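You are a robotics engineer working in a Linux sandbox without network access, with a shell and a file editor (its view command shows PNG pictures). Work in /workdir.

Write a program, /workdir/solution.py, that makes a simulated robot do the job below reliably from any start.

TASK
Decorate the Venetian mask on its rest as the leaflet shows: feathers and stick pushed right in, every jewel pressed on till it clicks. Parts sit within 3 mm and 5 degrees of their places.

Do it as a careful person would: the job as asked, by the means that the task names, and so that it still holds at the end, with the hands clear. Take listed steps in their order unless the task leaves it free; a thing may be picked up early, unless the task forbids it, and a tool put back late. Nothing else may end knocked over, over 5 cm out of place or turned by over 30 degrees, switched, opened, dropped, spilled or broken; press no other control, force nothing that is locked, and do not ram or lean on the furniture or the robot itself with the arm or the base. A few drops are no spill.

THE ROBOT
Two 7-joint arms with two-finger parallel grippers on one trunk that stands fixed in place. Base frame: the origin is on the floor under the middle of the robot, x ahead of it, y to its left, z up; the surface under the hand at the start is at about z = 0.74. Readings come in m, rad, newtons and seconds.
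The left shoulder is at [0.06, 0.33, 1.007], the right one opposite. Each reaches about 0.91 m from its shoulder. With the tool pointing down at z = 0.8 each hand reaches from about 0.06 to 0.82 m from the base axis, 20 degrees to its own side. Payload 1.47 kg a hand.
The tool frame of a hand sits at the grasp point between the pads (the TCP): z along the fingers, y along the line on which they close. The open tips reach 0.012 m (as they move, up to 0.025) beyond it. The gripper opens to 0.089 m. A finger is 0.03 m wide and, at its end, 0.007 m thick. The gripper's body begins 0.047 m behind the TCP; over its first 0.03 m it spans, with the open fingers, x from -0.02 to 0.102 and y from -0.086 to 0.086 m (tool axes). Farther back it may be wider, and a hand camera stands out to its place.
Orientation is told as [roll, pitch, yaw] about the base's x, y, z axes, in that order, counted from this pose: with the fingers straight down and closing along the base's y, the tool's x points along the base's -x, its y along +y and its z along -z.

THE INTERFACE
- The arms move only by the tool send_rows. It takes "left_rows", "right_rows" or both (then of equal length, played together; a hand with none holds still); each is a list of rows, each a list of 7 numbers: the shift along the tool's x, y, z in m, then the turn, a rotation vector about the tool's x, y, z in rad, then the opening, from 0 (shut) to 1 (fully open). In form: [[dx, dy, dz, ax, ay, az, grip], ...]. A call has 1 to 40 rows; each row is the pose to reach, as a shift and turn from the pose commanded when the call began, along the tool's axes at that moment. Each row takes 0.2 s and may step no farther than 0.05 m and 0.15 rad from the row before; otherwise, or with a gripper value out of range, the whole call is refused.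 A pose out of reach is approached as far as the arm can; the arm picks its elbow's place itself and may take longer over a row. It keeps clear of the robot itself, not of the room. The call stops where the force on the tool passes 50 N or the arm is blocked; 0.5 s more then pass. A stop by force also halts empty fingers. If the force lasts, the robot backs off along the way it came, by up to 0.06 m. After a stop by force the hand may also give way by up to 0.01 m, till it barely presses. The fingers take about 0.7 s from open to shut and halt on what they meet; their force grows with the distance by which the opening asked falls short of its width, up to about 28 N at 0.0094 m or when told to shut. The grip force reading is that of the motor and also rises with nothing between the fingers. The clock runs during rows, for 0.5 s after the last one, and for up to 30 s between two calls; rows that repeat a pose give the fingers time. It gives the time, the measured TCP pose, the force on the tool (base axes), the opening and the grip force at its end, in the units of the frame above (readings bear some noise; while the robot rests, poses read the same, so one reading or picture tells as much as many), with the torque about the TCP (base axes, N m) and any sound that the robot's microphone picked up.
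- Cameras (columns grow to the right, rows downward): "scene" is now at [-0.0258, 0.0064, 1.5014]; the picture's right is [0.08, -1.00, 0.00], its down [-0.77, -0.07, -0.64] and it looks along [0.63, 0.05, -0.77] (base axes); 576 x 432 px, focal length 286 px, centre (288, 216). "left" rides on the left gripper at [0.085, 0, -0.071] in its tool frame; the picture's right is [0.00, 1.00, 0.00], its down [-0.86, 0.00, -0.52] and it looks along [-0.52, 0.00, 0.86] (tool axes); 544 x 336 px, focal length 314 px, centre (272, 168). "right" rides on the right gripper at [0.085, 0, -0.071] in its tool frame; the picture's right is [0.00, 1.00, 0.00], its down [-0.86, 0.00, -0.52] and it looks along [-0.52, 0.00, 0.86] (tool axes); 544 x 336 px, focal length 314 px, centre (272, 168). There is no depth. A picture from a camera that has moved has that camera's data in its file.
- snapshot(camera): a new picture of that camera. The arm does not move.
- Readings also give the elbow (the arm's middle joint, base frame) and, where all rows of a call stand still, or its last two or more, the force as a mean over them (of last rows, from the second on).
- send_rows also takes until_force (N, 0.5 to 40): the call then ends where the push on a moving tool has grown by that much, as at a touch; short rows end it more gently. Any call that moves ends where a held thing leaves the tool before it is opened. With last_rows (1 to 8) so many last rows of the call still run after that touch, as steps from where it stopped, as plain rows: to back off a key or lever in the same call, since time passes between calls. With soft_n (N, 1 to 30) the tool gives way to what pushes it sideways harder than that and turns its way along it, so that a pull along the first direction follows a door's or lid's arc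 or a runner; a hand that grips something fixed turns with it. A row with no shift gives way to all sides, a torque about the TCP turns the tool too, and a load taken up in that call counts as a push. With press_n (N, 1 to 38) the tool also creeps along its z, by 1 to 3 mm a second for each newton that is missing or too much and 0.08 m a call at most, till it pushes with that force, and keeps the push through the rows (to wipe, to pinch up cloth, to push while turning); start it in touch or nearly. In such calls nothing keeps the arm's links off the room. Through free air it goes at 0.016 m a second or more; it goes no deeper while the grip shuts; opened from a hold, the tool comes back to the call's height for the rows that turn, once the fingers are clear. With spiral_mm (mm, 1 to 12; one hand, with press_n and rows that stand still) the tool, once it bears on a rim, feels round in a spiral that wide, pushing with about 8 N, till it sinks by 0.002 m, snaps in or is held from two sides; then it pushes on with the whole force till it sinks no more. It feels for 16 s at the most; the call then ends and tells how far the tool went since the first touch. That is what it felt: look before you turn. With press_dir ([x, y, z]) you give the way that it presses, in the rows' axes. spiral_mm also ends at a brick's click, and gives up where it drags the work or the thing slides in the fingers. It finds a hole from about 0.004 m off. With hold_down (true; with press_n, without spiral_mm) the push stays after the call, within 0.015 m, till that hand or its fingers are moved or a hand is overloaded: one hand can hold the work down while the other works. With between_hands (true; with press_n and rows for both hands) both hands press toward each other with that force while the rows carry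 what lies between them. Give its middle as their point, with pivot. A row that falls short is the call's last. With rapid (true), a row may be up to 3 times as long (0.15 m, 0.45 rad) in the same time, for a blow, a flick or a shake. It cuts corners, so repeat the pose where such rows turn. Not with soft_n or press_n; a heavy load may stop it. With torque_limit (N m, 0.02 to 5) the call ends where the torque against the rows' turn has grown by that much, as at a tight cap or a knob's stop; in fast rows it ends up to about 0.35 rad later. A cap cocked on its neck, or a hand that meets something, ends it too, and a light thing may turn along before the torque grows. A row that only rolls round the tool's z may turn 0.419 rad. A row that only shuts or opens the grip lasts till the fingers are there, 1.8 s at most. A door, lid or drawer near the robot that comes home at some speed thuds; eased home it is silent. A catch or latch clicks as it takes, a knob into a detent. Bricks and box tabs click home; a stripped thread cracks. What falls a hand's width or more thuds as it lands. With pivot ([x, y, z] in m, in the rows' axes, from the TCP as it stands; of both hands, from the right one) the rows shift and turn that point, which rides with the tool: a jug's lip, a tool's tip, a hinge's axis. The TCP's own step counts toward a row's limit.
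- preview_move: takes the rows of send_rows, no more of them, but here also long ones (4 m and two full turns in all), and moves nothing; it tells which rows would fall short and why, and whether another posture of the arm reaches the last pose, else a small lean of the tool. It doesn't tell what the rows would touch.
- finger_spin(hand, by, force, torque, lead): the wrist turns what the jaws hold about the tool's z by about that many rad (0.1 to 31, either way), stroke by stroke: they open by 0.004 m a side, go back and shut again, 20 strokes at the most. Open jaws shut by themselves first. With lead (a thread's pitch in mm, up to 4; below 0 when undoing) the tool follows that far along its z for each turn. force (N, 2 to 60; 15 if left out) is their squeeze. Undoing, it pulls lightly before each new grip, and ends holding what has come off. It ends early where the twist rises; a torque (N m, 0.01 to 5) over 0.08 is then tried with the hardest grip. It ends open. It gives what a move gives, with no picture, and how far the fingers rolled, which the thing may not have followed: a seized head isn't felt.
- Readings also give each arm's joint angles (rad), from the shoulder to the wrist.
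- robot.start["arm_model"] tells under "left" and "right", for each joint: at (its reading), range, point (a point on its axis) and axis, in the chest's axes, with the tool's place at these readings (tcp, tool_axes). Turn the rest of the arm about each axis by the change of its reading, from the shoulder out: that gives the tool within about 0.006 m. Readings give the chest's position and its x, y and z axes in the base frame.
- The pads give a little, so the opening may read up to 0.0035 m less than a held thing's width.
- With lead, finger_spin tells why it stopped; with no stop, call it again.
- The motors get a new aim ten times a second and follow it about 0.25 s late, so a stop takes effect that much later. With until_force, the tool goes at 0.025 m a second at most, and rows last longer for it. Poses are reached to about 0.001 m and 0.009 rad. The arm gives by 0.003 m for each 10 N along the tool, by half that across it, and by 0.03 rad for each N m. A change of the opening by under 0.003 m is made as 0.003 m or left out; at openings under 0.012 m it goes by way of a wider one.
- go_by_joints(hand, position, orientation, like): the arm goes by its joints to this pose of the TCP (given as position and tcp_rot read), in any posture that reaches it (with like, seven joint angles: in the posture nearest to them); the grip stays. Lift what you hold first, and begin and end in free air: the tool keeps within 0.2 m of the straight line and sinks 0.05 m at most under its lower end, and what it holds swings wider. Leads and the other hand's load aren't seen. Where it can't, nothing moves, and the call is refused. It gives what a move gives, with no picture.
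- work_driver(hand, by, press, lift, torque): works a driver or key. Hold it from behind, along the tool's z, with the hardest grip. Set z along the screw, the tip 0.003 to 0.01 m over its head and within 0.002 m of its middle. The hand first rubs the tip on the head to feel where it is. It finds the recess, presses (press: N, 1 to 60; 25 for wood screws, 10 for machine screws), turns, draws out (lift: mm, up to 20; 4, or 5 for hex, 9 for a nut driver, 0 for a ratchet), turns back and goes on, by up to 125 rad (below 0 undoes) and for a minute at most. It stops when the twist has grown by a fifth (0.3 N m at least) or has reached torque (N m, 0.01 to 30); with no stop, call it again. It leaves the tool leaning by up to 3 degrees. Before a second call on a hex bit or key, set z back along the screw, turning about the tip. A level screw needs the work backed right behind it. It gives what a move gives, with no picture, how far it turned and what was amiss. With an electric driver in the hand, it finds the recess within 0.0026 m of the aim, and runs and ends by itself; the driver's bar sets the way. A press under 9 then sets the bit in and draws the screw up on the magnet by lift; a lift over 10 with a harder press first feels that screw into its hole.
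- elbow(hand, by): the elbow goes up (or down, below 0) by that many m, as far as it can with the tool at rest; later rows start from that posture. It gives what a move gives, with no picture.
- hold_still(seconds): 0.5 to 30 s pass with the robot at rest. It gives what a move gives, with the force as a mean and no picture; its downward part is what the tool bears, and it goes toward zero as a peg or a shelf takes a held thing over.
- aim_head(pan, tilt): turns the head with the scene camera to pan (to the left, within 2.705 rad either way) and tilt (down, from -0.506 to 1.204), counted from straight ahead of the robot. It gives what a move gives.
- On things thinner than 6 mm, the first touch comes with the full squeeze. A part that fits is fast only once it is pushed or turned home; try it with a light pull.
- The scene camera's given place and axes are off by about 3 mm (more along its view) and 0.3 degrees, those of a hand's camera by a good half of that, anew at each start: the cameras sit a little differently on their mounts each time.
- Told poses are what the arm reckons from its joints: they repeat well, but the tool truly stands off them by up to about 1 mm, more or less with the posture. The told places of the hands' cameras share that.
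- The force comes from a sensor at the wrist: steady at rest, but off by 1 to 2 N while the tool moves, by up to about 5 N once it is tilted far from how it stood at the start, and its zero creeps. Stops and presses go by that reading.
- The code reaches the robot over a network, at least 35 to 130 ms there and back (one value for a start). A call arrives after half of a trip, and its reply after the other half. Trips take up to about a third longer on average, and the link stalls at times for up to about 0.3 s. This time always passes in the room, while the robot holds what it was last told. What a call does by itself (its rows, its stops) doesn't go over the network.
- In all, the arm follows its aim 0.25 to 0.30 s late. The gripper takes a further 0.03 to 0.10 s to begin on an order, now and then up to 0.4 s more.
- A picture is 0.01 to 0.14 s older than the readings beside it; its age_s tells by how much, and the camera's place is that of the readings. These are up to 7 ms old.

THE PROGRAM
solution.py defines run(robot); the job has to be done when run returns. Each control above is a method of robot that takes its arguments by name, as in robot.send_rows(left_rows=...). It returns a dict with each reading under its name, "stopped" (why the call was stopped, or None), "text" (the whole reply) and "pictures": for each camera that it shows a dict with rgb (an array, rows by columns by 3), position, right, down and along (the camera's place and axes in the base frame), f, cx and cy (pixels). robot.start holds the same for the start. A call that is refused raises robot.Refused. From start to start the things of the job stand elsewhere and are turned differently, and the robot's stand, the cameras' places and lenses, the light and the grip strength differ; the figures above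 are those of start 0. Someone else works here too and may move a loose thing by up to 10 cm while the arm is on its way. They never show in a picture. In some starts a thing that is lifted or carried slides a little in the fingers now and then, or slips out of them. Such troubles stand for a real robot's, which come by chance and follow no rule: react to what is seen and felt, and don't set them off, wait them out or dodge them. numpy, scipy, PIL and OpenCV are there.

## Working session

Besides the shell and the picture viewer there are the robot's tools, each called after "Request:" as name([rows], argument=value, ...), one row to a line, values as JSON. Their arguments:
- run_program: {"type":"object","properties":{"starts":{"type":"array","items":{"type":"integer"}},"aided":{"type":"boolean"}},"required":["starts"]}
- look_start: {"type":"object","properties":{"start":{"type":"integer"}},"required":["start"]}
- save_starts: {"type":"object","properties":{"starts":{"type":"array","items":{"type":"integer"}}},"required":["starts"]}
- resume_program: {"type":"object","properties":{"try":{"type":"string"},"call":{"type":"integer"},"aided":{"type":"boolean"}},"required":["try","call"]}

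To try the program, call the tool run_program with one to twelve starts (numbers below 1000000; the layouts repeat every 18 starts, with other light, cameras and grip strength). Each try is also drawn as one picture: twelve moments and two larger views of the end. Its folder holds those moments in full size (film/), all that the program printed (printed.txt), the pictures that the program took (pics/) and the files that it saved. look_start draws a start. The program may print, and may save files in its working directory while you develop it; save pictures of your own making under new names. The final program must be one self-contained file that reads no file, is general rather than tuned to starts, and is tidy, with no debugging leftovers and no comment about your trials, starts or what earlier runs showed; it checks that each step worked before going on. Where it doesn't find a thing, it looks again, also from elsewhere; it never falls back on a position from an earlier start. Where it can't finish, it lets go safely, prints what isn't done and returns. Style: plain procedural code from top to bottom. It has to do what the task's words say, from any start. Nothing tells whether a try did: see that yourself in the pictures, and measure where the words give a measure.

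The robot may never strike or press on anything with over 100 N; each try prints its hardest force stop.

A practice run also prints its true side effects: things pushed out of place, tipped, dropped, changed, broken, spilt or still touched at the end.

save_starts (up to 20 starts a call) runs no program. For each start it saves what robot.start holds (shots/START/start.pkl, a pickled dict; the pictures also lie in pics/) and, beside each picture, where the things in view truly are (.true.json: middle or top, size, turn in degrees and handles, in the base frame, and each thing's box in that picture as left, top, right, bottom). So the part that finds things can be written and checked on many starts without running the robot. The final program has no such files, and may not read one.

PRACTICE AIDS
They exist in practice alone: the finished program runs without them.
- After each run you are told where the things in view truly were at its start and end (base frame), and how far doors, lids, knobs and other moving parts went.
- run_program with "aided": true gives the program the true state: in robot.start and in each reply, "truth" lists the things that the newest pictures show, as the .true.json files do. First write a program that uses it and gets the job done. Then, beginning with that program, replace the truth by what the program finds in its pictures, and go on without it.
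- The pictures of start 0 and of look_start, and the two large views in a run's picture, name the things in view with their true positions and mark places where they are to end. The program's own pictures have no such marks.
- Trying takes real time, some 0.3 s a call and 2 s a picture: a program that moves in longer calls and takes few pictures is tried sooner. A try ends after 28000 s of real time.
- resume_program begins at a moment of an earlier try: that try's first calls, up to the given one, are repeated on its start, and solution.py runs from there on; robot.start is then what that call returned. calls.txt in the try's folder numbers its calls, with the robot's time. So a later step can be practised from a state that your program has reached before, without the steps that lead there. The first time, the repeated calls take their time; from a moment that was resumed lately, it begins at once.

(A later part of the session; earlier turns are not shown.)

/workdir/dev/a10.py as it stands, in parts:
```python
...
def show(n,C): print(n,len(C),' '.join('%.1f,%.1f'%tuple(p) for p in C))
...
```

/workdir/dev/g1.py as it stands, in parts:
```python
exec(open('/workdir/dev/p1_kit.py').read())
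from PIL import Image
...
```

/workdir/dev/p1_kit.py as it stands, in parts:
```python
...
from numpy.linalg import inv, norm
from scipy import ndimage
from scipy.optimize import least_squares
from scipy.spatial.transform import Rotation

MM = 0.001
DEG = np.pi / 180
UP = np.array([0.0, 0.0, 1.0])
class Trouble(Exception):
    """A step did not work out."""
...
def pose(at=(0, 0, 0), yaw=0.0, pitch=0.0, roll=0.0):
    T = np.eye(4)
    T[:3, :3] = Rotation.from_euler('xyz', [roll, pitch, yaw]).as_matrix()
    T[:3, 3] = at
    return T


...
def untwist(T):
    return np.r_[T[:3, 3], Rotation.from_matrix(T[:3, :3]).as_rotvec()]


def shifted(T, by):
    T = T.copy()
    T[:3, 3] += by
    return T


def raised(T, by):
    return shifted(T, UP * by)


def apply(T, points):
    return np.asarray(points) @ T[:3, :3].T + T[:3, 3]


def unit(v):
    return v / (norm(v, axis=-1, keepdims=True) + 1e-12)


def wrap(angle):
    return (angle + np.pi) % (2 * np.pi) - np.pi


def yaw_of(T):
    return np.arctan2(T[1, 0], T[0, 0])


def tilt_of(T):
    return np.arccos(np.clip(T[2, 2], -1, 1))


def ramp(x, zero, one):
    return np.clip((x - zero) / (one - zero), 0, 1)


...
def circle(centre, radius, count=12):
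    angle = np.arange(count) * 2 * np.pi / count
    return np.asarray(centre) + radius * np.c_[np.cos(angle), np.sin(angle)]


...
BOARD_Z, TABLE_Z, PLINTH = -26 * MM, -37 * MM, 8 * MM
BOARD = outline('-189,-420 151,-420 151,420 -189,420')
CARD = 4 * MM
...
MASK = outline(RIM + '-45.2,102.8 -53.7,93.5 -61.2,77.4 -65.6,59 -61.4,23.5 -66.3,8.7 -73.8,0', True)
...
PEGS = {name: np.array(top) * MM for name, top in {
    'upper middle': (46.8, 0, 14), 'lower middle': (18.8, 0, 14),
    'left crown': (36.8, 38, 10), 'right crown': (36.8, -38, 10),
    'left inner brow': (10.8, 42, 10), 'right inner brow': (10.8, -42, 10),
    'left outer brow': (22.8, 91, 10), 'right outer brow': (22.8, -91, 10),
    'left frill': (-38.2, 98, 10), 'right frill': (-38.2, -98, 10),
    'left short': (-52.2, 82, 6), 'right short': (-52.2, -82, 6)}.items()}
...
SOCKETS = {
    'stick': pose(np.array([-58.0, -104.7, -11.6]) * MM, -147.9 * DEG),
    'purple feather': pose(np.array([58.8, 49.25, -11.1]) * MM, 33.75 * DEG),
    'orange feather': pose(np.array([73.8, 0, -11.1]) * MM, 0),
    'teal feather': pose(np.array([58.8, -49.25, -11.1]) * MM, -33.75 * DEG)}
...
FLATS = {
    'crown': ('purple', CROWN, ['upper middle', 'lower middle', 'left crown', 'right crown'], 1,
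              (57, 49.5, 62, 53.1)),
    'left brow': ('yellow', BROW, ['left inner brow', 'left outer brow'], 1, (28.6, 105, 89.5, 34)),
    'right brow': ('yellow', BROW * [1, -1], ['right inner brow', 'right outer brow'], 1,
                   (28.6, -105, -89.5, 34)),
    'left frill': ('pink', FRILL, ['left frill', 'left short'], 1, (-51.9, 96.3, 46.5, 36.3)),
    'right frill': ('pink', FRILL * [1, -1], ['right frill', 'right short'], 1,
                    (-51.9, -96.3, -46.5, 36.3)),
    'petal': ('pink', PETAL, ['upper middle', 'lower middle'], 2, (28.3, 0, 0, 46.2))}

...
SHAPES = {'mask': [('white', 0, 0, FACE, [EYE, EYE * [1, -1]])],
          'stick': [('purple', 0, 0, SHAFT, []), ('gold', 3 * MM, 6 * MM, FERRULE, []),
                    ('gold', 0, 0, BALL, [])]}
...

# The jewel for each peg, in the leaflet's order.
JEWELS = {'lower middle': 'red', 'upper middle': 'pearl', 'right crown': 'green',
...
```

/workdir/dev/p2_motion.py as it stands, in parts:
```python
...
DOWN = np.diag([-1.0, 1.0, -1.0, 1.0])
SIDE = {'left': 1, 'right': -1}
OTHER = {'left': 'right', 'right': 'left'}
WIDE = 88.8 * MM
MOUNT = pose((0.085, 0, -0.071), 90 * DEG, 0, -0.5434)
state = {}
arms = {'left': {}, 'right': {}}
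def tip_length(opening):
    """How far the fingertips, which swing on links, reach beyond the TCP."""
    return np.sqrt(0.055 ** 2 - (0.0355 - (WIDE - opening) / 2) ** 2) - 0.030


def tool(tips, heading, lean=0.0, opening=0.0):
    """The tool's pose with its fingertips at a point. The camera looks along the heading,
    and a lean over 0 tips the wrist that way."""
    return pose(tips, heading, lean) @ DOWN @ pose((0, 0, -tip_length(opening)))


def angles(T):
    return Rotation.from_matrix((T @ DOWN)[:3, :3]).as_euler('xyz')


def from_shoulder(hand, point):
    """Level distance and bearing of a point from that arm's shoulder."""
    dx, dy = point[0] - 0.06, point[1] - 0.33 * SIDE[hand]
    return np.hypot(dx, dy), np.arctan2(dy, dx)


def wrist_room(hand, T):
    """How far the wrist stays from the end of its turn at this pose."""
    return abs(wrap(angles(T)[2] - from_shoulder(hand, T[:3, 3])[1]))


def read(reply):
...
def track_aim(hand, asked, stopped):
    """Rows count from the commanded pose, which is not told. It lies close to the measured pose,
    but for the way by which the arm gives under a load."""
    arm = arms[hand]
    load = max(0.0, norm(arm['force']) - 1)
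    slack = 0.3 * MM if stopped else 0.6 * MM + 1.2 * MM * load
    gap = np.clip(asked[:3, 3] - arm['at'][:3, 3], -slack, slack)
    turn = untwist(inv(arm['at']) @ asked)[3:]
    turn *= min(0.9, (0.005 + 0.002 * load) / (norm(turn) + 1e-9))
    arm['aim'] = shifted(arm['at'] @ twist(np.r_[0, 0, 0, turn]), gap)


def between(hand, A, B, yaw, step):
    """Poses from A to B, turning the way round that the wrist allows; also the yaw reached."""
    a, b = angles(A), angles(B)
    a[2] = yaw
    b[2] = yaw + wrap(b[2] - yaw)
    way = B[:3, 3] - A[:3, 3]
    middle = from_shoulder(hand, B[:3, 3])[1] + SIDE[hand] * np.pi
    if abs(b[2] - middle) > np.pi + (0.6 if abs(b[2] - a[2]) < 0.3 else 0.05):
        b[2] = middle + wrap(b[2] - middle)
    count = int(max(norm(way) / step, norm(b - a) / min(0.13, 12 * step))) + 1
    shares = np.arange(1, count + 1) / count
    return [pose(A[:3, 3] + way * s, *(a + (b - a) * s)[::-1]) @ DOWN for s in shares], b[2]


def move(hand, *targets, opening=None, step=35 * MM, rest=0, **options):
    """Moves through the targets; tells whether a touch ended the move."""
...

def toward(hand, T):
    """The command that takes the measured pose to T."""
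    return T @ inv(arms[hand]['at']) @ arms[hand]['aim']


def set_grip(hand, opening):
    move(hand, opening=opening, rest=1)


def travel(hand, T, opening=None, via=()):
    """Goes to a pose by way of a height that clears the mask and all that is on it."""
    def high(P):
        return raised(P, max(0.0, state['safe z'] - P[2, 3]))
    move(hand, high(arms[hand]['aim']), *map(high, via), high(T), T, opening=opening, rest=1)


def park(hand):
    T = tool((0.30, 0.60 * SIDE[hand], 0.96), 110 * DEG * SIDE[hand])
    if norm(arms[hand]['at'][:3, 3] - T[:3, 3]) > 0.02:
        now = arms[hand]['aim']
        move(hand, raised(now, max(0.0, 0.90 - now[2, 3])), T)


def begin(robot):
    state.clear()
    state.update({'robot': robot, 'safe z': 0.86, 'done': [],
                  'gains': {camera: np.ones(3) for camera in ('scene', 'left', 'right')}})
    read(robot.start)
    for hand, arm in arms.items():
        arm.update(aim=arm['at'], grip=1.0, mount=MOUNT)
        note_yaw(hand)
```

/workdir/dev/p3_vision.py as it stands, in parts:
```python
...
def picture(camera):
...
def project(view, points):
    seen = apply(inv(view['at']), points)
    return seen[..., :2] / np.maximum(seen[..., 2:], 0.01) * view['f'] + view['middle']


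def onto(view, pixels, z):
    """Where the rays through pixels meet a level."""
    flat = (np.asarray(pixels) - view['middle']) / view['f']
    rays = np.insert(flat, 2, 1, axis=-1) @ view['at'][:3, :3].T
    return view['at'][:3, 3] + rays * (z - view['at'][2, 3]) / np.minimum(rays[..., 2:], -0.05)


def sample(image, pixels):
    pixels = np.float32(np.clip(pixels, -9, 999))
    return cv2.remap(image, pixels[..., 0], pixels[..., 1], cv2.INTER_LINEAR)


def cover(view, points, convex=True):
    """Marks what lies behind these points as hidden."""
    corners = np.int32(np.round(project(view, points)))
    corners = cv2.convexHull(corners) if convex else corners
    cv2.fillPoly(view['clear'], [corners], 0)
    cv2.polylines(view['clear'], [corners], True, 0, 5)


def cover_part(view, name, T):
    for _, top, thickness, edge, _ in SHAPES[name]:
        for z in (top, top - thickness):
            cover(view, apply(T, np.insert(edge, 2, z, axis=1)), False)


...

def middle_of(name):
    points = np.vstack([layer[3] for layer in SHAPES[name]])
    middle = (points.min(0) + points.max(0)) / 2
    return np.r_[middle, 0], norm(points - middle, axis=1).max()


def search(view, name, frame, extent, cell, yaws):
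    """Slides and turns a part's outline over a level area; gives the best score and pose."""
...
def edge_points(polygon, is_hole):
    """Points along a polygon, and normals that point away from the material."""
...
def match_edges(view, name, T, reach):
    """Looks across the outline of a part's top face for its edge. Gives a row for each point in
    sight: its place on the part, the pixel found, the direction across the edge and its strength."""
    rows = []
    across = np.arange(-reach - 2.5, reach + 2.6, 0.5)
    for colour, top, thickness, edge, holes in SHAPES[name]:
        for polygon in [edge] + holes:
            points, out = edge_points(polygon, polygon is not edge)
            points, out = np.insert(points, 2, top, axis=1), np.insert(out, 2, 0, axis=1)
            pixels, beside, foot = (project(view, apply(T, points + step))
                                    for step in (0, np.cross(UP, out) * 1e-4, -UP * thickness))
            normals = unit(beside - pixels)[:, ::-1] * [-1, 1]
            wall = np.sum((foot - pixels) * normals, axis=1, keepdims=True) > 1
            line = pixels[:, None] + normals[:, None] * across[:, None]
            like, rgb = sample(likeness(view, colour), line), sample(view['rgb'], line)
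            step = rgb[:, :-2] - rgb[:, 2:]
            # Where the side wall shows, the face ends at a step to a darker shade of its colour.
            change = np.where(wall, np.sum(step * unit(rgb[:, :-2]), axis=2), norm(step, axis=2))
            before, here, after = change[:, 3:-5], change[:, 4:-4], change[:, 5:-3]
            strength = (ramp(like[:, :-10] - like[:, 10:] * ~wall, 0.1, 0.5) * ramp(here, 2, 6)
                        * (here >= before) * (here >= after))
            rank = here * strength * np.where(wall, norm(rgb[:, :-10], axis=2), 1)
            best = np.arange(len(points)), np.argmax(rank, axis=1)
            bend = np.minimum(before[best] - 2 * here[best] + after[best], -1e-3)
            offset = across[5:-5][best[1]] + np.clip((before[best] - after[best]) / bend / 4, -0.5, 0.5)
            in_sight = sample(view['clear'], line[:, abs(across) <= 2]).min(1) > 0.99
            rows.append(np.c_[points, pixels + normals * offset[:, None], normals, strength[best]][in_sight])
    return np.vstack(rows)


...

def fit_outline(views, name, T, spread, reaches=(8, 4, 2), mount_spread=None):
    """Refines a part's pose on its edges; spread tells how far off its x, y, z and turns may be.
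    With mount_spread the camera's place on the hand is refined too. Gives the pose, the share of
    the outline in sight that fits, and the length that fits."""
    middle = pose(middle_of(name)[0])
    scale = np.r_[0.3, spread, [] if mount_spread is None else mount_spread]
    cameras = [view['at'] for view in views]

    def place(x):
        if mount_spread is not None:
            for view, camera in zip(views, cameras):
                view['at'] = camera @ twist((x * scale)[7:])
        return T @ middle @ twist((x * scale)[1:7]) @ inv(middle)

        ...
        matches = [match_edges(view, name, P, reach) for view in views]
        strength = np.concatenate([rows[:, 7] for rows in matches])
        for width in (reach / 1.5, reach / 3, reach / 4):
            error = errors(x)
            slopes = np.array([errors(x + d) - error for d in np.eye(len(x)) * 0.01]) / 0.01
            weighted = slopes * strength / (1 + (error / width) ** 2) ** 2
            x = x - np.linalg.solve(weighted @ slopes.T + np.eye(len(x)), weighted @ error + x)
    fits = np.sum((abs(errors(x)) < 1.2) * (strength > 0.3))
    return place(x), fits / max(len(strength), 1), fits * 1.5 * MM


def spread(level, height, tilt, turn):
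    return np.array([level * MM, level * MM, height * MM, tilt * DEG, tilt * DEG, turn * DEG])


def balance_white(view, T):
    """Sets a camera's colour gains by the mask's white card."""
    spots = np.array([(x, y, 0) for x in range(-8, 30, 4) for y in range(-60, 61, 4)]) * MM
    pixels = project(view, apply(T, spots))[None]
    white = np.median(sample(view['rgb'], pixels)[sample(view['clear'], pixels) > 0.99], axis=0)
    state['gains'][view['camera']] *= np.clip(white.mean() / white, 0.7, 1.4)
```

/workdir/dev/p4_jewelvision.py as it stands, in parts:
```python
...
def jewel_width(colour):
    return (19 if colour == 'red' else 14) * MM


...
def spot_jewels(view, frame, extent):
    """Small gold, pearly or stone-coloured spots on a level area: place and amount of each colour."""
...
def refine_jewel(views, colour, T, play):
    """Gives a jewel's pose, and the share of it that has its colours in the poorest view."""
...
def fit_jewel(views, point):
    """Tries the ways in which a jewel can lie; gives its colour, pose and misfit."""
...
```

```bash
cd /workdir/dev; df -h /workdir | tail -1; python3 - <<'E'
s=open('p3_vision.py').read()
s=s.replace("def cover_part(view, name, T):\n    for _, top, thickness, edge, _ in SHAPES[name]:","def cover_part(view, shape, T):\n    for _, top, thickness, edge, _ in shape:")
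s=s.replace("SHAPES[name]","shape").replace("middle_of(name)","middle_of(shape)").replace("(view, name,","(view, shape,").replace("(views, name,","(views, shape,")
s=s.replace("""    rows = []
    across""","""    rows, sight = [], dict(view, clear=view['clear'].copy())
    across""")
s=s.replace("""    for colour, top, thickness, edge, holes in shape:
        for polygon in""","""    for layer in reversed(shape):
        colour, top, thickness, edge, holes = layer
        for polygon in""")
s=s.replace("in_sight = sample(view['clear'], line","in_sight = sample(sight['clear'], line")
s=s.replace("""strength[best]][in_sight])
""","""strength[best]][in_sight])
        cover_part(sight, [layer], T)
""")
s=s.replace("""Gives the pose, the share of
    the outline in sight that fits, and the length that fits.""","""Gives the pose, and the
    share of the outline in sight that fits.""")
s=s.replace("return place(x), fits / max(len(strength), 1), fits * 1.5 * MM","return place(x), fits / max(len(strength), 20)")
open('p3_vision.py','w').write(s)

s=open('p2_motion.py').read()
s=s.replace("(0.6 if abs(b[2] - a[2]) < 0.3 else 0.05)","(0.6 if abs(b[2] - a[2]) < 0.3 else 0.15)")
s=s.replace("gap = np.clip(asked[:3, 3] - arm['at'][:3, 3], -slack, slack)","gap = np.clip((asked[:3, 3] - arm['at'][:3, 3]) * (1 if load else 0.7), -slack, slack)")
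a=s.index('def toward'); b=s.index('def set_grip'); s=s[:a]+s[b:]
a=s.index('def travel'); b=s.index('def park')
s=s[:a]+'''def feel(hand, *targets, force=2.5, step=1.2 * MM):
    """Moves slowly; tells whether something was touched."""
    return move(hand, *targets, step=step, until_force=force)


def approach(hand, T, opening=None):
    """Moves through what should be free air, ready to stop."""
    if move(hand, T, opening=opening, step=5 * MM, rest=1, until_force=5):
        raise Trouble(f'the {hand} hand met something')


def above(T):
    return raised(T, max(0.0, state['safe z'] - T[2, 3]))


def travel(hand, T, opening=None):
    """Goes to a pose at a height that clears the mask, turning well in front of the leaflet."""
    def drawn_back(P):
        beyond = (inv(state['board']) @ P)[0, 3] - 40 * MM
        return shifted(above(P), -state['board'][:3, 0] * max(0.0, beyond))

    park(OTHER[hand])
    now = arms[hand]['aim']
    if now[2, 3] < state['safe z'] - 2 * MM:
        move(hand, above(now), step=12 * MM)
    turns = abs(wrap(angles(T)[2] - angles(now)[2])) > 20 * DEG or wrist_room(hand, T) < 30 * DEG
    move(hand, *[drawn_back(now), drawn_back(T)] * int(turns), above(T), opening=opening, rest=1)
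    if T[2, 3] < state['safe z']:
        approach(hand, T)


'''+s[b:]
s=s.replace("""'safe z': 0.86, 'done': [],""","""'safe z': 0.86, 'done': [], 'overviews': {}, 'last seen': {},""")
s=s.replace("arm.update(aim=arm['at'], grip=1.0, mount=MOUNT)","arm.update(aim=arm['at'], grip=1.0, mount=MOUNT, taken=None)")
open('p2_motion.py','w').write(s)

s=open('p1_kit.py').read()
s=s.replace("from scipy import ndimage\nfrom scipy.optimize import least_squares\n","")
a=s.index("# The jewel for each peg")
s=s[:a]+'''# The jewel for each peg, and the heading at which the fingers have room there.
JEWELS = {'upper middle': ('pearl', 180), 'lower middle': ('red', 180),
          'right crown': ('green', -90), 'left crown': ('green', 90),
          'right outer brow': ('blue', -120), 'right inner brow': ('blue', -135),
          'left inner brow': ('blue', 135), 'left outer brow': ('blue', 120),
          'right frill': ('teal', -90), 'left frill': ('teal', 90)}
'''
open('p1_kit.py','w').write(s)
E
cat > p5_find.py <<'E'


# ---------------------------------------------------------------- the mask and the work area

REACH = 0.70

# Where the fingertips stand for the pictures of the work area, in the board's frame.
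STANDS = [(85, 270, 190), (85, -270, 190), (70, 0, 190), (-125, 270, 120), (-125, 120, 120),
          (-125, -80, 120), (-125, -280, 120), (-10, 170, 150), (-10, -170, 150),
          (60, 430, 220), (60, -430, 220), (-90, 430, 220), (-90, -430, 220)]


def find_mask():
    for hand in arms:
        park(hand)
    for pan, tilt in ((0, 0.98), (0.4, 0.9), (-0.4, 0.9), (0, 0.7)):
        read(state['robot'].aim_head(pan=pan, tilt=tilt))
        view = picture('scene')
        score, M = search(view, state['work'], pose((0.5, 0, 0.74 - TABLE_Z)), (0.25, 0.35), 4 * MM,
                          np.arange(-90, 91, 6) * DEG)
        if score > 0.6:
            M = fit_outline([view], state['work'], M, spread(10, 0.1, 0.01, 5), (3, 2))[0]
            state['mask'] = state['board'] = M
            return
    raise Trouble('the mask is not in sight')


def calibrate(hand):
    """Fits a hand camera's mount and the mask's pose to pictures from all sides and one touch."""
    M, side, views = state['mask'], SIDE[hand], []
    for heading, x, y, z in ((250, 0, 0, 70), (270, 0, 0, 70), (180, 0, -45, 70), (180, 0, 45, 70),
                             (90, 0, 0, 70), (20, 20, 0, 35)):
        travel(hand, M @ tool(np.array([x, y * side, z]) * MM, heading * side * DEG), WIDE)
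        views.append(picture(hand))
        if len(views) == 1:
            score, M = search(views[0], state['work'], M, (0.03, 0.03), 2 * MM, np.arange(-8, 9, 2) * DEG)
            if score < 0.4:
                raise Trouble('the mask is not where it was seen')
            balance_white(views[0], M)
    bridge = M @ tool((-25 * MM, 0, 0), 20 * side * DEG)
    move(hand, raised(bridge, 25 * MM), opening=0, rest=4)
    approach(hand, raised(bridge, 8 * MM))
    if not feel(hand, raised(bridge, -12 * MM), step=MM):
        raise Trouble('the mask was not felt')
    M = raised(M, arms[hand]['at'][2, 3] - bridge[2, 3])
    M, share = fit_outline(views[1:], state['work'], M, spread(5, 0.1, 0.1, 2), (12, 8, 4, 2, 2),
                           spread(3, 3, 0.3, 0.3))
    if share < 0.75:
        raise Trouble('the pictures of the mask do not agree')
    arms[hand]['mount'] = inv(views[1]['tool']) @ views[1]['at']
    state['mask'] = state['board'] = pose(M[:3, 3], yaw_of(M))
    state['safe z'] = M[2, 3] + 58 * MM


def prepare():
    find_mask()
    calibrate('left')
    calibrate('right')


def follow_mask(view):
    """Brings the mask's pose up to date: it has some play on its rest, and the board is loose."""
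    for play, reaches in ((1, (4, 2, 2)), (6, (16, 8, 4, 2))):
        M, share = fit_outline([view], state['work'], state['mask'], spread(play, 0.01, 0.01, play / 3), reaches)
        if share > 0.6:
            state['mask'] = M
            return M
    raise Trouble('the mask is not where it was')


def overviews(near):
    """Pictures of the work area: first those at hand, then new ones, beginning near a point."""
    yield from reversed(list(state['overviews'].values()))
    near = apply(inv(state['board']), near) / MM
    for stand in sorted(STANDS, key=lambda s: np.hypot(2 * (s[0] - 40 - near[0]), s[1] - near[1])):
        T = state['board'] @ tool(np.array(stand) * MM, np.pi, 0, WIDE)
        hand = hand_for(T[:3, 3], reach=0.62)
        travel(hand, T, WIDE)
        view = picture(hand)
        for name in set(state['done']) & set(SOCKETS):
            cover_part(view, SHAPES[name], place_of(name))
        state['overviews'].pop(stand, None)
        state['overviews'][stand] = view
        yield view


def forget(point, radius):
    """Blanks a place in the pictures at hand, since what they show there is out of date."""
    for view in state['overviews'].values():
        cover(view, np.insert(circle(point[:2], radius), 2, point[2], axis=1))


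def hand_for(*points, reach=REACH):
    """The hand at work if it reaches the points, else the one that is nearer to them."""
    far = {hand: max(from_shoulder(hand, point)[0] for point in points) for hand in arms}
    busy = min(arms, key=lambda hand: norm(arms[hand]['at'][:3, 3] - parking(hand)[:3, 3]) < 0.02)
    return busy if far[busy] < reach else min(far, key=far.get)


def take(hand, G, width, room, squeeze):
    """Lowers the open fingers round a thing and shuts them on it; gives the tool's pose."""
    arm = arms[hand]
    opening = width + 2 * room
    approach(hand, raised(G, 16 * MM), opening)
    if feel(hand, G, step=1.6 * MM):
        if arm['at'][2, 3] > G[2, 3] + 3.5 * MM:
            raise Trouble('the fingers came down on something')
        move(hand, raised(arm['aim'], MM + tip_length(width) - tip_length(opening)))
    set_grip(hand, width - squeeze)
    arm['taken'] = arm['at']
    if abs(arm['opening'] - width) > 3 * MM:
        raise Trouble('the grip missed')
    return arm['at']


def release(hand, room):
    """Opens the fingers by so much a side and lifts them clear."""
    arms[hand]['taken'] = None
    set_grip(hand, arms[hand]['opening'] + 2 * room)
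    move(hand, above(arms[hand]['aim']), step=8 * MM, rest=1)


def let_go():
    """Puts what a hand holds back where it was taken, and lifts the hands clear."""
    for hand, arm in arms.items():
        if arm['taken'] is not None and arm['opening'] > arm['grip'] * WIDE + 2 * MM:
            if norm(arm['at'][:3, 3] - arm['taken'][:3, 3]) > 3 * MM:
                travel(hand, raised(arm['taken'], 15 * MM))
                feel(hand, arm['taken'])
            release(hand, 3 * MM)
        arm['taken'] = None
        if arm['at'][2, 3] < state['safe z'] - 2 * MM:
            move(hand, above(arm['aim']), step=8 * MM)
E
cat > p6_parts.py <<'E'


# ---------------------------------------------------------------- feathers, stick and flat parts

DEPTH = 23 * MM
NUDGES = np.array([(0, 0), (0, 0), (1, 0), (-1, 0), (0, 1), (0, -1), (2, 0), (-2, 0)]) * 1.3 * MM


def place_of(name):
    if name in SOCKETS:
        return state['mask'] @ SOCKETS[name] @ pose((-DEPTH, 0, 0))
    return raised(state['mask'], CARD * FLATS[name][3])


def grip_of(name):
    """The tool's pose in a part's frame, and the part's width there."""
    if name == 'stick':
        return tool((50 * MM, 0, -6.5 * MM), 0, 0, 8.5 * MM), 8.5 * MM
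    if name in SOCKETS:
        return tool((42 * MM, 0, 0.7 * MM), 0, -15 * DEG, 8 * MM), 8 * MM
    x, y, heading, width = FLATS[name][4]
    depth = 7 if name == 'crown' else 5.5
    return tool(np.array([x, y, -depth]) * MM, heading * DEG, 0, width * MM), width * MM


def least_share(name):
    """How much of a part's outline has to fit; the stick's stripes and the barbs break theirs up."""
    return 0.3 if name == 'stick' else 0.55 if name in SOCKETS else 0.75


def look_at_part(hand, name, T):
    """A part's pose from two close pictures, or None if it is not there."""
    shape, (grip, width) = SHAPES[name], grip_of(name)
    play = spread(3, 5, 3, 3) * [1, 1, 1, 0.01 if name in SOCKETS else 1, 1, 1]
    travel(hand, raised(T @ grip @ pose((0, 45 * MM, 0)), 60 * MM), WIDE)
    first = picture(hand)
    T = search(first, shape, T @ pose(middle_of(shape)[0]), (0.02, 0.02), 1.5 * MM, np.arange(-9, 10, 3) * DEG)[1]
    T, share = fit_outline([first], shape, T, play * [1, 1, 0.4, 0.3, 0.3, 1])
    if share < 0.8 * least_share(name):
        return None
    approach(hand, raised(T @ grip, 24 * MM), width + 36 * MM)
    second = picture(hand)
    T = fit_outline([first, second], shape, T, play, (8, 4, 2, 2))[0]
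    return T if fit_outline([second], shape, T, play / 100, (2,))[1] > least_share(name) else None


def find_part(name):
    """Searches the work area for a part; gives the hand that is over it, and its pose."""
    shape = SHAPES[name]
    middle = middle_of(shape)[0]
    side = -1 if name in SOCKETS or name.startswith('right') else 1
    guess = apply(state['board'], (-0.15 if name == 'stick' else 0.05, 0.3 * side, 0))
    for view in overviews(state['last seen'].get(name, guess)):
        area = pose(onto(view, view['middle'], state['board'][2, 3] - 13 * MM))
        T = search(view, shape, area, (0.18, 0.26), 2.5 * MM, np.arange(0, 360, 5) * DEG)[1]
        T, share = fit_outline([view], shape, T, spread(4, 4, 0.5, 4), (4, 3, 2))
        if share > least_share(name):
            hand = hand_for(apply(T, middle), apply(place_of(name), middle) if name in FLATS else T[:3, 3], reach=0)
            found = look_at_part(hand, name, T)
            for old in state['overviews'].values():
                cover_part(old, shape, T)
            if found is not None:
                return hand, found
    raise Trouble('it was not found')


def pick_part(name):
    """Finds and grips a part; gives the hand, and the part's pose in the tool's frame."""
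    hand, T = find_part(name)
    grip, width = grip_of(name)
    at = take(hand, T @ grip, width, 5 * MM, 8 * MM if name in SOCKETS else 5.5 * MM)
    held = inv(at) @ T
    held[1, 3] = inv(grip)[1, 3]
    return hand, held


def sight(hand, name, held):
    """Takes the held part's pose in the fingers, and the mask's, from one picture."""
    view = picture(hand)
    play = np.array([MM, 0.3 * MM, MM, 0.01 * DEG, 2 * DEG, 0.2 * DEG]) if name in SOCKETS else spread(2, 1, 1.5, 3)
    T, share = fit_outline([view], SHAPES[name], view['tool'] @ held, play, (12, 6, 3, 2))
    if name in FLATS and share < 0.6:
        raise Trouble('it has shifted in the fingers')
    cover_part(view, SHAPES[name], T)
    follow_mask(view)
    return inv(view['tool']) @ T


def check_part(hand, name):
    """How far a part is from its place, as shift and turn in its own frame."""
    set_grip(hand, WIDE)
    view = picture(hand)
    play = spread(3, 0.1, 2, 2) if name in SOCKETS else spread(2, 2, 2, 2)
    T, share = fit_outline([view], SHAPES[name], place_of(name), play, (8, 4, 2, 2))
    if share < least_share(name):
        raise Trouble('it is not in its place')
    cover_part(view, SHAPES[name], T)
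    follow_mask(view)
    middle = pose(middle_of(SHAPES[name])[0])
    return untwist(inv(place_of(name) @ middle) @ T @ middle)


def depth_in(hand, name, held):
    return -(inv(state['mask'] @ SOCKETS[name]) @ arms[hand]['at'] @ held)[0, 3]


def insert_rod(name):
    """Pushes a feather or the stick right into its socket. A feather comes in with its far end
    raised, which would else brush the leaflet."""
    hand, held = pick_part(name)
    rise = 0 if name == 'stick' else -7 * DEG

    def way_in(depth, nudge=(0, 0)):
        tip = pose((-depth, nudge[1], nudge[0]), 0, rise * ramp(depth, 9 * MM, -3 * MM))
        return state['mask'] @ SOCKETS[name] @ tip @ inv(held)

    travel(hand, raised(way_in(-3 * MM), 15 * MM))
    for nudge in NUDGES:
        seen = sight(hand, name, held)
        approach(hand, way_in(-3 * MM, nudge))
        touched = feel(hand, way_in(9 * MM, nudge), way_in(DEPTH + 9 * MM, nudge), force=3)
        if touched and 6 * MM < depth_in(hand, name, held) < DEPTH - 1.5 * MM:
            feel(hand, way_in(DEPTH + 12 * MM, nudge), force=6)
        if touched and depth_in(hand, name, held) > DEPTH - 4 * MM:
            break
        move(hand, way_in(min(9 * MM, depth_in(hand, name, held)), nudge), way_in(-4 * MM, nudge),
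             raised(way_in(-3 * MM), 15 * MM), step=4 * MM, rest=1)
    else:
        raise Trouble('it does not go into its socket')
    release(hand, 5 * MM)
    off = check_part(hand, name)
    if norm(off[:2]) > 6 * MM:
        raise Trouble('it is not right in')


def lay_flat(name):
    """Lowers a flat part over its pegs."""
    hand, held = pick_part(name)
    travel(hand, raised(state['mask'], 24 * MM) @ inv(held))
    for nudge in NUDGES:
        held = sight(hand, name, held)
        hover, seat = (T @ pose((*nudge, 0)) @ inv(held) for T in (raised(state['mask'], 21 * MM), place_of(name)))
        approach(hand, hover)
        feel(hand, seat, force=2)
        if arms[hand]['at'][2, 3] < seat[2, 3] + 4.5 * MM:
            break
        move(hand, raised(hover, 3 * MM), step=5 * MM, rest=1)
    else:
        raise Trouble('it does not go over its pegs')
    release(hand, 3 * MM)
    off = check_part(hand, name)
    if norm(off[:3]) > 2.5 * MM or norm(off[3:]) > 3.5 * DEG:
        raise Trouble('it does not lie flat on the mask')
    colour, edge, _, layer, _ = FLATS[name]
    state['work'].append((colour, layer * CARD, CARD, edge, []))
E
cat > p7_jewels.py <<'E'


# ---------------------------------------------------------------- jewels

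RIGHTING_HEADING = 110 * DEG


def floor_under(point):
    """The height of the board or the table at a point."""
    x, y, _ = apply(inv(state['board']), point)
    on_board = cv2.pointPolygonTest(np.float32(BOARD), (x, y), False) > 0
    return state['board'][2, 3] + (BOARD_Z if on_board else TABLE_Z)


def loose_jewels(view):
    """Spots in a picture that may be jewels, off the mask."""
    level = state['board'][2, 3] + (BOARD_Z + TABLE_Z) / 2 + JEWEL_MIDDLE
    area = pose(onto(view, view['middle'], level), yaw_of(state['board']))
    size = view['at'][2, 3] - level
    spots = []
    for point, amounts in spot_jewels(view, area, (0.6 * size, 1.1 * size)):
        point = onto(view, project(view, point), floor_under(point) + JEWEL_MIDDLE)
        x, y, _ = apply(inv(state['board']), point)
        over_mask = apply(inv(state['mask']), onto(view, project(view, point), state['mask'][2, 3] + 8 * MM))
        if -0.24 < x < 0.19 and abs(y) < 0.5 and cv2.pointPolygonTest(np.float32(MASK), over_mask[:2], True) < -4 * MM:
            spots.append((point, amounts))
    return spots


def promise(amounts, colour):
    """How much a spot looks like the wanted jewel. One that shows no stone may be any of them."""
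    stone = max(amounts[c] for c in STONES)
    if stone < 0.06:
        return (amounts['gold'] + amounts['pearl']) if colour == 'pearl' else amounts['gold'] / 20
    return stone if colour != 'pearl' and amounts[colour] > stone / 2 else 0


def look_at_jewel(hand, point):
    """Pictures a jewel from two sides; gives its colour, its pose and the pictures."""
    views = []
    for side in sorted((1, -1), key=lambda s: s * (point[1] - arms[hand]['at'][1, 3])):
        travel(hand, above(tool(point + (-45 * MM, 80 * MM * side, 0), np.pi)), WIDE)
        views.append(picture(hand))
        near = [spot for spot, _ in spot_jewels(views[-1], pose(point), (15 * MM, 15 * MM))
                if norm(spot - point) < 25 * MM]
        if near and len(views) == 1:
            point = min(near, key=lambda spot: norm(spot - point))
    colour, J, share = fit_jewel(views, point)
    return (colour if share > 0.12 else None), J, views


def find_jewel(peg):
    """Searches the work area for a peg's jewel; gives the hand over it, its pose and the pictures."""
    colour, tried = JEWELS[peg][0], []
    guess = state['last seen'].get(peg, apply(state['board'], (-0.16, 0.18, 0)))
    for view in overviews(guess):
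        for point, amounts in sorted(loose_jewels(view), key=lambda spot: -promise(spot[1], colour)):
            if promise(amounts, colour) > 0.01 and all(norm(point - other) > 12 * MM for other in tried):
                hand = hand_for(point, apply(state['mask'], PEGS[peg]))
                if from_shoulder(hand, point)[0] > REACH - 0.05:
                    hand = hand_for(point, reach=0)
                seen, J, views = look_at_jewel(hand, point)
                if seen in (colour, None):
                    forget(point, 11 * MM)
                if seen == colour:
                    return hand, J, views
                tried.append(point)
    raise Trouble('its jewel was not found')


def obstacles(views, J):
    """Points near a jewel that the fingers have to keep clear of: other jewels, and the board's edge."""
    points = [circle(spot[:2], 8 * MM) for view in views for spot, _ in loose_jewels(view)
              if norm((spot - J[:3, 3])[:2]) > 11 * MM]
    if J[2, 3] < state['board'][2, 3] + BOARD_Z:
        points.append(apply(state['board'], np.insert(edge_points(BOARD, False)[0], 2, 0, axis=1))[:, :2])
    points.append(apply(state['mask'], np.insert(edge_points(MASK, False)[0], 2, 0, axis=1))[:, :2])
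    return np.insert(np.vstack(points), 2, 0, axis=1)


def jewel_grip(J, colour, heading, ahead):
    """The tool's pose that has a jewel's collar so far ahead of the middle of the pads."""
    collar = apply(J, (0, 0, -2.5 * MM))
    collar[2] = floor_under(collar) + MM
    return pose(collar, heading) @ tool((-ahead, 0, 0), 0, 0, jewel_width(colour))


def take_jewel(hand, colour, J, views, choices):
    """Grips a jewel in the best of the (heading, ahead, cost) choices for which the fingers have
    room; gives its pose in the tool's frame."""
    width, points = jewel_width(colour), obstacles(views, J)

    def worth(choice):
        G = jewel_grip(J, colour, *choice[:2])
        x, y, _ = abs(apply(inv(G), points)).T
        room = np.maximum(x - 15 * MM, y - width / 2 - 11 * MM).min()
        return min(room, 3 * MM) - choice[2] - MM * (wrist_room(hand, G) < 20 * DEG)

    heading, ahead, _ = max(choices, key=worth)
    travel(hand, raised(jewel_grip(J, colour, heading, ahead), 24 * MM), width + 24 * MM)
    tipped = tilt_of(J) > 20 * DEG
    J, share = refine_jewel(views + [picture(hand)], colour, J, (2, 2, 10 * tipped, 10 * tipped))
    if share < 0.1:
        raise Trouble('the jewel has been moved')
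    at = take(hand, raised(jewel_grip(J, colour, heading, ahead), -2.5 * MM), width, 3.5 * MM, width)
    held = inv(at) @ J
    held[1, 3] = 0
    return held


def free_spot(near):
    """A place on the board in front of the mask with room to lean the hand, close to a point."""
    others = np.array([spot for view in state['overviews'].values() for spot, _ in loose_jewels(view)] + [UP])
    spots = [state['board'] @ pose((x * MM, y * MM, BOARD_Z), RIGHTING_HEADING)
             for x in (-155, -140, -125) for y in range(-40, 361, 10)]

    def worth(S):
        x, y, _ = apply(inv(S), others).T
        room = np.maximum(abs(x - 15 * MM) - 25 * MM, abs(y)).min()
        return min(room, 40 * MM) - 0.02 * norm(S[:3, 3] - near)

    return max(spots, key=worth)


def shift_jewel(hand, colour, J, views, spot):
    """Sets a jewel down on a spot, with a tipped one's stone pointing against the spot's heading."""
    azimuth = np.arctan2(J[1, 2], J[0, 2]) if tilt_of(J) > 20 * DEG else np.pi
    choices = [(azimuth + turn, ahead * MM, 3 * MM * abs(np.sin(turn)) + abs(ahead) * 0.1 * MM)
               for turn in np.arange(0, 360, 15) * DEG for ahead in (-10, -7, 0, 7, 10)]
    held = take_jewel(hand, colour, J, views, choices)
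    at = arms[hand]['at']
    foot = pose(np.r_[(at @ held)[:2, 3], floor_under(J[:3, 3])], azimuth + np.pi)
    down = spot @ inv(foot) @ at
    travel(hand, raised(down, 6 * MM))
    feel(hand, raised(down, -4 * MM))
    release(hand, 4 * MM)


def turn_jewel(hand, colour, J, views):
    """Rolls a tipped jewel by leaning the hand: off its stone onto its side, or from there to
    where it drops onto its base."""
    heading = np.arctan2(-J[1, 2], -J[0, 2])
    lean = min(60 * DEG, tilt_of(J) - 80 * DEG) if tilt_of(J) > 108 * DEG else 60 * DEG
    held = take_jewel(hand, colour, J, views, [(heading, 9.5 * MM, 0)])
    at = arms[hand]['aim']
    collar = apply(at @ held, (0, 0, -2.5 * MM))
    way = [raised(pose(collar, heading, lean * share) @ inv(pose(collar, heading)) @ at, 8 * MM)
           for share in np.linspace(0, 1, 7)]
    move(hand, *way, rest=2)
    feel(hand, raised(way[-1], -10 * MM), step=MM)
    release(hand, 4 * MM)


def pick_jewel(peg):
    """Finds a peg's jewel, stands it up if need be, and grips it; gives the hand, and the jewel's
    place in the tool's frame."""
    colour, top = JEWELS[peg][0], apply(state['mask'], PEGS[peg])
    hand, J, views = find_jewel(peg)
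    spot = None
    for _ in range(8):
        tipped = tilt_of(J) > 20 * DEG
        if not tipped and from_shoulder(hand, top)[0] < REACH:
            choices = [(np.pi + turn, ahead * MM, abs(turn) * 0.3 * MM + (abs(ahead) - 7) * 0.4 * MM)
                       for turn in np.arange(-180, 180, 15) * DEG for ahead in (-7, -10)]
            return hand, take_jewel(hand, colour, J, views, choices)[:3, 3]
        if tipped and spot is not None and unit(J[:2, 2]) @ spot[:2, 0] < -0.85:
            turn_jewel(hand, colour, J, views)
        else:
            spot = free_spot(J[:3, 3] if tipped else top)
            shift_jewel(hand, colour, J, views, spot)
            J = raised(spot, JEWEL_MIDDLE)
        hand = 'left' if tipped else hand_for(J[:3, 3], top)
        seen, J, views = look_at_jewel(hand, J[:3, 3])
        if seen != colour:
            raise Trouble('the jewel is not where it was set down')
    raise Trouble('the jewel does not stay upright')


def press(hand, force):
    """Presses straight down; tells whether there was a click."""
    feel(hand, raised(arms[hand]['aim'], -20 * MM), force=force, step=MM)
    return any(sound in str(state['reply'].get('heard')) for sound in ('snap', 'click'))


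def set_jewel(peg):
    """Presses a jewel onto its peg till it clicks."""
    colour, heading = JEWELS[peg]
    hand, held = pick_jewel(peg)
    arm = arms[hand]

    def on_peg(height, nudge=(0, 0)):
        jewel = state['mask'] @ pose(PEGS[peg], heading * DEG) @ pose((*nudge, JEWEL_MIDDLE + height))
        return jewel @ DOWN @ pose(-held)

    travel(hand, on_peg(16 * MM))
    for nudge in NUDGES:
        view = picture(hand)
        J, share = refine_jewel([view], colour, pose(apply(view['tool'], held)), (1, 0.3, 0, 0))
        follow_mask(view)
        approach(hand, on_peg(3 * MM, nudge))
        feel(hand, on_peg(-8 * MM, nudge), force=3, step=MM)
        if arm['at'][2, 3] < on_peg(-1.5 * MM)[2, 3]:
            break
        move(hand, on_peg(16 * MM), step=6 * MM, rest=1)
    else:
        raise Trouble('the jewel does not find its peg')
    clicked = press(hand, 26)
    release(hand, 2.5 * MM)
    if not clicked:
        set_grip(hand, 0)
        approach(hand, state['mask'] @ tool(PEGS[peg] + UP * 16 * MM, heading * DEG))
        clicked = press(hand, 40)
        move(hand, above(arm['aim']), step=8 * MM)
    if not clicked:
        raise Trouble('the jewel did not click')
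E
cat > p8_run.py <<'E'


# ---------------------------------------------------------------- the job

def persist(step, name):
    """Tries a step a few times, letting go safely after each failure; tells whether it worked."""
    for _ in range(5):
        try:
            let_go()
            step(*[name] * (step is not prepare))
            state['done'].append(name)
            return True
        except (Trouble, state['robot'].Refused) as trouble:
            print(f'{name}: {trouble}')
            state['last seen'][name] = min((arm['at'][:3, 3] for arm in arms.values()), key=lambda at: at[2])
    return False


def run(robot):
    begin(robot)
    state['work'] = list(SHAPES['mask'])
    steps = ([(prepare, 'finding the mask')] + [(insert_rod, name) for name in SOCKETS]
             + [(lay_flat, name) for name in FLATS] + [(set_jewel, peg + '') for peg in JEWELS])
    for step, name in steps:
        if not persist(step, name):
            break
    let_go()
    for hand in arms:
        park(hand)
E
python3 - <<'E'
import re
s=open('/workdir/dev/p1_kit.py').read()
# pegs get their own names, apart from the parts
for k in ('upper middle','lower middle','left crown','right crown','left inner brow','right inner brow','left outer brow','right outer brow'): pass
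s=s.replace("'left frill': (-38.2, 98, 10), 'right frill': (-38.2, -98, 10)","'left cheek': (-38.2, 98, 10), 'right cheek': (-38.2, -98, 10)")
s=s.replace("['left frill', 'left short']","['left cheek', 'left short']").replace("['right frill', 'right short']","['right cheek', 'right short']")
s=s.replace("'right frill': ('teal', -90), 'left frill': ('teal', 90)","'right cheek': ('teal', -90), 'left cheek': ('teal', 90)")
s=s.replace("(28.3, 0, 0, 46.2)","(28.3, 0, 180, 46.2)")
open('/workdir/dev/p1_kit.py','w').write(s)
E
cat > dbg.py <<'E'

import pickle as _pk, time as _time, traceback as _tb
np.set_printoptions(precision=1, suppress=True, linewidth=200)
_log = {'f': None, 'calls': 0, 'meta': {}, 'depth': 0, 'name': '', 'truth': [], 'M0': None}
def log(*a):
    if _log['f'] is None: _log['f'] = open('log.txt', 'w')
    _log['f'].write(f"[{_log['calls']}] " + ' '.join(str(x) for x in a) + '\n'); _log['f'].flush()
def _six(T): return np.r_[T[:3, 3] * 1e3, Rotation.from_matrix(T[:3, :3]).as_euler('xyz') / DEG]
def _s(v): return '(' + ' '.join(f'{x:.1f}' for x in v) + ')'
def _rel(T): return _s(_six(inv(state['board']) @ T if 'board' in state else T))
def _tell(*names):
    for t in _log['truth']:
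        if 'yaw' in t and any(n in t['name'] for n in names) and 'board' in state:
            log('      truth', t['name'], _s((t['centre'] - state['board'][:3, 3]) * 1e3), t['yaw'], t['tilt'])
class Spy:
    def __init__(s, r): s._r = r; s.start = r.start; s.Refused = r.Refused
    def __getattr__(s, n):
        f = getattr(s._r, n)
        def g(**k):
            _log['calls'] += 1
            r = f(**k)
            if n == 'send_rows':
                h = 'left' if 'left_rows' in k else 'right'
                extra = [l[:150] for l in r['text'].split('\n') if not l.startswith(('left', 'right', 'chest', 'head', 't:', 'stopped in row'))]
                st = r['stopped'] or ''
                if extra or st or k.get('until_force', 5) != 5:
                    log('    mv', h[0], k.get('until_force', ''), _s((r[h + '_position'] - state['board'][:3, 3]) * 1e3) if 'board' in state else '', 'F', _s(r[h + '_contact_force']), 'w', round(r[h + '_opening'] * 1e3, 1), st[:17] if 'push on' in st or 'grown' in st else st[:140], *extra)
            if n == 'snapshot':
                c = k['camera']; _log['truth'] = r.get('truth', [])
                d = {a: b for a, b in state['reply'].items() if a.startswith(('left_', 'right_'))}
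                d.update(pic={a: b for a, b in r['pictures'][c].items() if a != 'rgb'}, cam=c, gains=state['gains'][c].copy(), mount=arms[c]['mount'] if c in arms else None,
                         truth=_log['truth'], name=_log['name'], where=[f.name for f in _tb.extract_stack()[:-2] if f.name != 'w'][-1], **{a: state.get(a) for a in ('mask', 'board')}, done=list(state['done']))
                _log['meta'][_log['calls']] = d
            return r
        return g
def _trace(name, show):
    f = globals()[name]
    def w(*a, **k):
        r = f(*a, **k); show(r, *a, **k); return r
    globals()[name] = w
def _nm(shape): return next((n for n, s in SHAPES.items() if s is shape), 'work')
def _key(): n = _log['name']; return JEWELS[n][0] + (' s' if JEWELS[n][0] == 'pearl' else ' j') if n in JEWELS else n.replace(' brow', ' yellow').replace(' frill', ' pink')
def _near(J):
    L = [t for t in _log['truth'] if 'jewel' in t['name'] or 'stud' in t['name']]
    if not L: return ''
    t = min(L, key=lambda t: norm(t['centre'] - J[:3, 3])); return f"err {_s((J[:3, 3] - t['centre']) * 1e3)} {t['name'][:5]} T{t['tilt']}"
_trace('search', lambda r, v, sh, *a: log('  search', _nm(sh), f'{r[0]:.2f}', _rel(r[1])))
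_trace('fit_outline', lambda r, v, sh, *a: log('  fit', _nm(sh), len(v), f'{r[1]:.2f}', _rel(r[0])))
_trace('refine_jewel', lambda r, v, c, T, *a: log('  jewel', c, len(v), f'{r[1]:.2f}', _s(apply(inv(state['board']), r[0][:3, 3]) * 1e3), 'moved', _s((r[0] - T)[:3, 3] * 1e3), 'tilt', round(tilt_of(r[0]) / DEG), 'az', round(np.arctan2(r[0][1, 2], r[0][0, 2]) / DEG), _near(r[0])))
_trace('take', lambda r, h, G, w, *a: log('  take', h, _rel(r @ DOWN), 'off', _s((r - G)[:3, 3] * 1e3), 'w', round(w * 1e3, 1), round(arms[h]['opening'] * 1e3, 1), state['reply'][h + '_grasp_force']))
_trace('sight', lambda r, h, n, held: (log('  SIGHT', n, _s(_six(inv(held) @ r))), _tell(_key(), 'card mask')))
_trace('check_part', lambda r, h, n: (log('  CHECK', n, _s(np.r_[r[:3] * 1e3, r[3:] / DEG])), _tell(_key())))
_trace('calibrate', lambda r, h: log('  CAL', h, _s(_six(state['mask'])), _s(_six(inv(MOUNT) @ arms[h]['mount']))))
_persist = persist
def persist(step, name):
    _log['name'] = name; log('STEP', name, 't', state['reply'].get('t'), 'cpu', round(_time.process_time()))
    _log['meta'][name] = _pk.dumps((_log['calls'], {k: v for k, v in state.items() if k not in ('robot', 'overviews', 'reply')}, arms))
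    return True if name in state['done'] else _persist(step, name)
_print = print
def print(*a): log('PRINT', *a); _print(*[str(x)[:90] for x in a])
_run = run
def run(robot):
    try:
        _run(Spy(robot))
        if 'truth' in robot.start:
            _log['name'] = 'end'; picture('scene'); _tell('feather', 'stick', 'card mask')
    finally:
        _pk.dump(_log['meta'], open('meta.pk', 'wb'))
E
cat > mk.sh <<'E'
#!/bin/sh
# mk.sh [extra files]: builds solution.py with debugging; "mk.sh final" builds it without
cd /workdir/dev
if [ "$1" = final ]; then cat p[0-9]_*.py > ../solution.py; else cat p[0-9]_*.py dbg.py "$@" > ../solution.py; fi
python3 -c "exec(open('/workdir/solution.py').read())" && wc -l ../solution.py
E
chmod +x mk.sh; ./mk.sh
```

```text
/dev/vda        252G  2.0G   80G   3% /
1298 ../solution.py
```

Request:
run_program(starts=[0], aided=true)

```text
start 0: the program crashed; ended at 73 s after 37 calls; force stops 0; side effects: none; picture: runs/017_start0/film.png
truly, at the start (base frame, m): lilac crown middle [0.563, 0.46, 0.761], turned -90.0 degrees; pink petal middle [0.566, 0.328, 0.761], turned -90.0 degrees; left yellow brow middle [0.444, 0.465, 0.761], turned -90.0 degrees; left pink frill middle [0.466, 0.335, 0.761], turned -90.0 degrees; right yellow brow middle [0.428, -0.205, 0.761], turned -90.0 degrees; right pink frill middle [0.426, -0.075, 0.761], turned -90.0 degrees; purple feather middle [0.606, -0.148, 0.765], turned -180.0 degrees; orange feather middle [0.552, -0.205, 0.765], turned -180.0 degrees; teal feather middle [0.498, -0.148, 0.765], turned -180.0 degrees; gold stick middle [0.333, -0.181, 0.765], turned -180.0 degrees; red jewel middle [0.363, 0.192, 0.758], turned -90.0 degrees; card mask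 middle [0.477, 0.13, 0.774], turned -90.0 degrees; mask work board middle [0.458, 0.13, 0.758], turned -90.0 degrees; mask leaflet middle [0.784, 0.237, 0.873], turned -93.0 degrees
truly, at the end (base frame, m): lilac crown middle [0.563, 0.46, 0.761], turned -90.0 degrees; pink petal middle [0.566, 0.328, 0.761], turned -90.0 degrees; left yellow brow middle [0.444, 0.465, 0.761], turned -90.0 degrees; left pink frill middle [0.466, 0.335, 0.761], turned -90.0 degrees; right yellow brow middle [0.428, -0.205, 0.761], turned -90.0 degrees; right pink frill middle [0.426, -0.075, 0.761], turned -90.0 degrees; purple feather middle [0.606, -0.148, 0.765], turned -180.0 degrees; orange feather middle [0.552, -0.205, 0.765], turned -180.0 degrees; teal feather middle [0.498, -0.148, 0.765], turned -180.0 degrees; gold stick middle [0.333, -0.181, 0.765], turned -180.0 degrees; red jewel middle [0.363, 0.192, 0.758], turned -90.0 degrees; card mask middle [0.477, 0.13, 0.774], turned -90.0 degrees; mask work board middle [0.458, 0.13, 0.758], turned -90.0 degrees; mask leaflet middle [0.784, 0.237, 0.873], turned -93.0 degrees
truly, parts that move: brown carton left bottom flap turns from 90 (shut) to 0 (open) degrees: 0 at the start, 0 to 0 on the way, 0 at the end; brown carton front bottom flap turns from 90 (shut) to 0 (open) degrees: 0 at the start, 0 to 0 on the way, 0 at the end; brown carton left wall turns from 90 (shut) to 0 (open) degrees: 2 at the start, 2 to 2 on the way, 2 at the end
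Traceback (most recent call last):
  File "solution.py", line 1294, in run
    _run(Spy(robot))
    ~~~~^^^^^^^^^^^^
  File "solution.py", line 1226, in run
    if not persist(step, name):
           ~~~~~~~^^^^^^^^^^^^
  File "solution.py", line 1288, in persist
    return True if name in state['done'] else _persist(step, name)
                                              ~~~~~~~~^^^^^^^^^^^^
  File "solution.py", line 1211, in persist
    step(*[name] * (step is not prepare))
    ~~~~^^^^^^^^^^^^^^^^^^^^^^^^^^^^^^^^^
  File "solution.py", line 941, in insert_rod
    hand, held = pick_part(name)
                 ~~~~~~~~~^^^^^^
  File "solution.py", line 900, in pick_part
    hand, T = find_part(name)
              ~~~~~~~~~^^^^^^
  File "solution.py", line 884, in find_part
    for view in overviews(state['last seen'].get(name, guess)):
                ~~~~~~~~~^^^^^^^^^^^^^^^^^^^^^^^^^^^^^^^^^^^^^
  File "solution.py", line 775, in overviews
    hand = hand_for(T[:3, 3], reach=0.62)
  File "solution.py", line 794, in hand_for
    busy = min(arms, key=lambda hand: norm(arms[hand]['at'][:3, 3] - parking(hand)[:3, 3]) < 0.02)
  File "solution.py", line 794, in <lambda>
    busy = min(arms, key=lambda hand: norm(arms[hand]['at'][:3, 3] - parking(hand)[:3, 3]) < 0.02)
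                                                                     ^^^^^^^
NameError: name 'parking' is not defined. Did you mean: 'Warning'?
```

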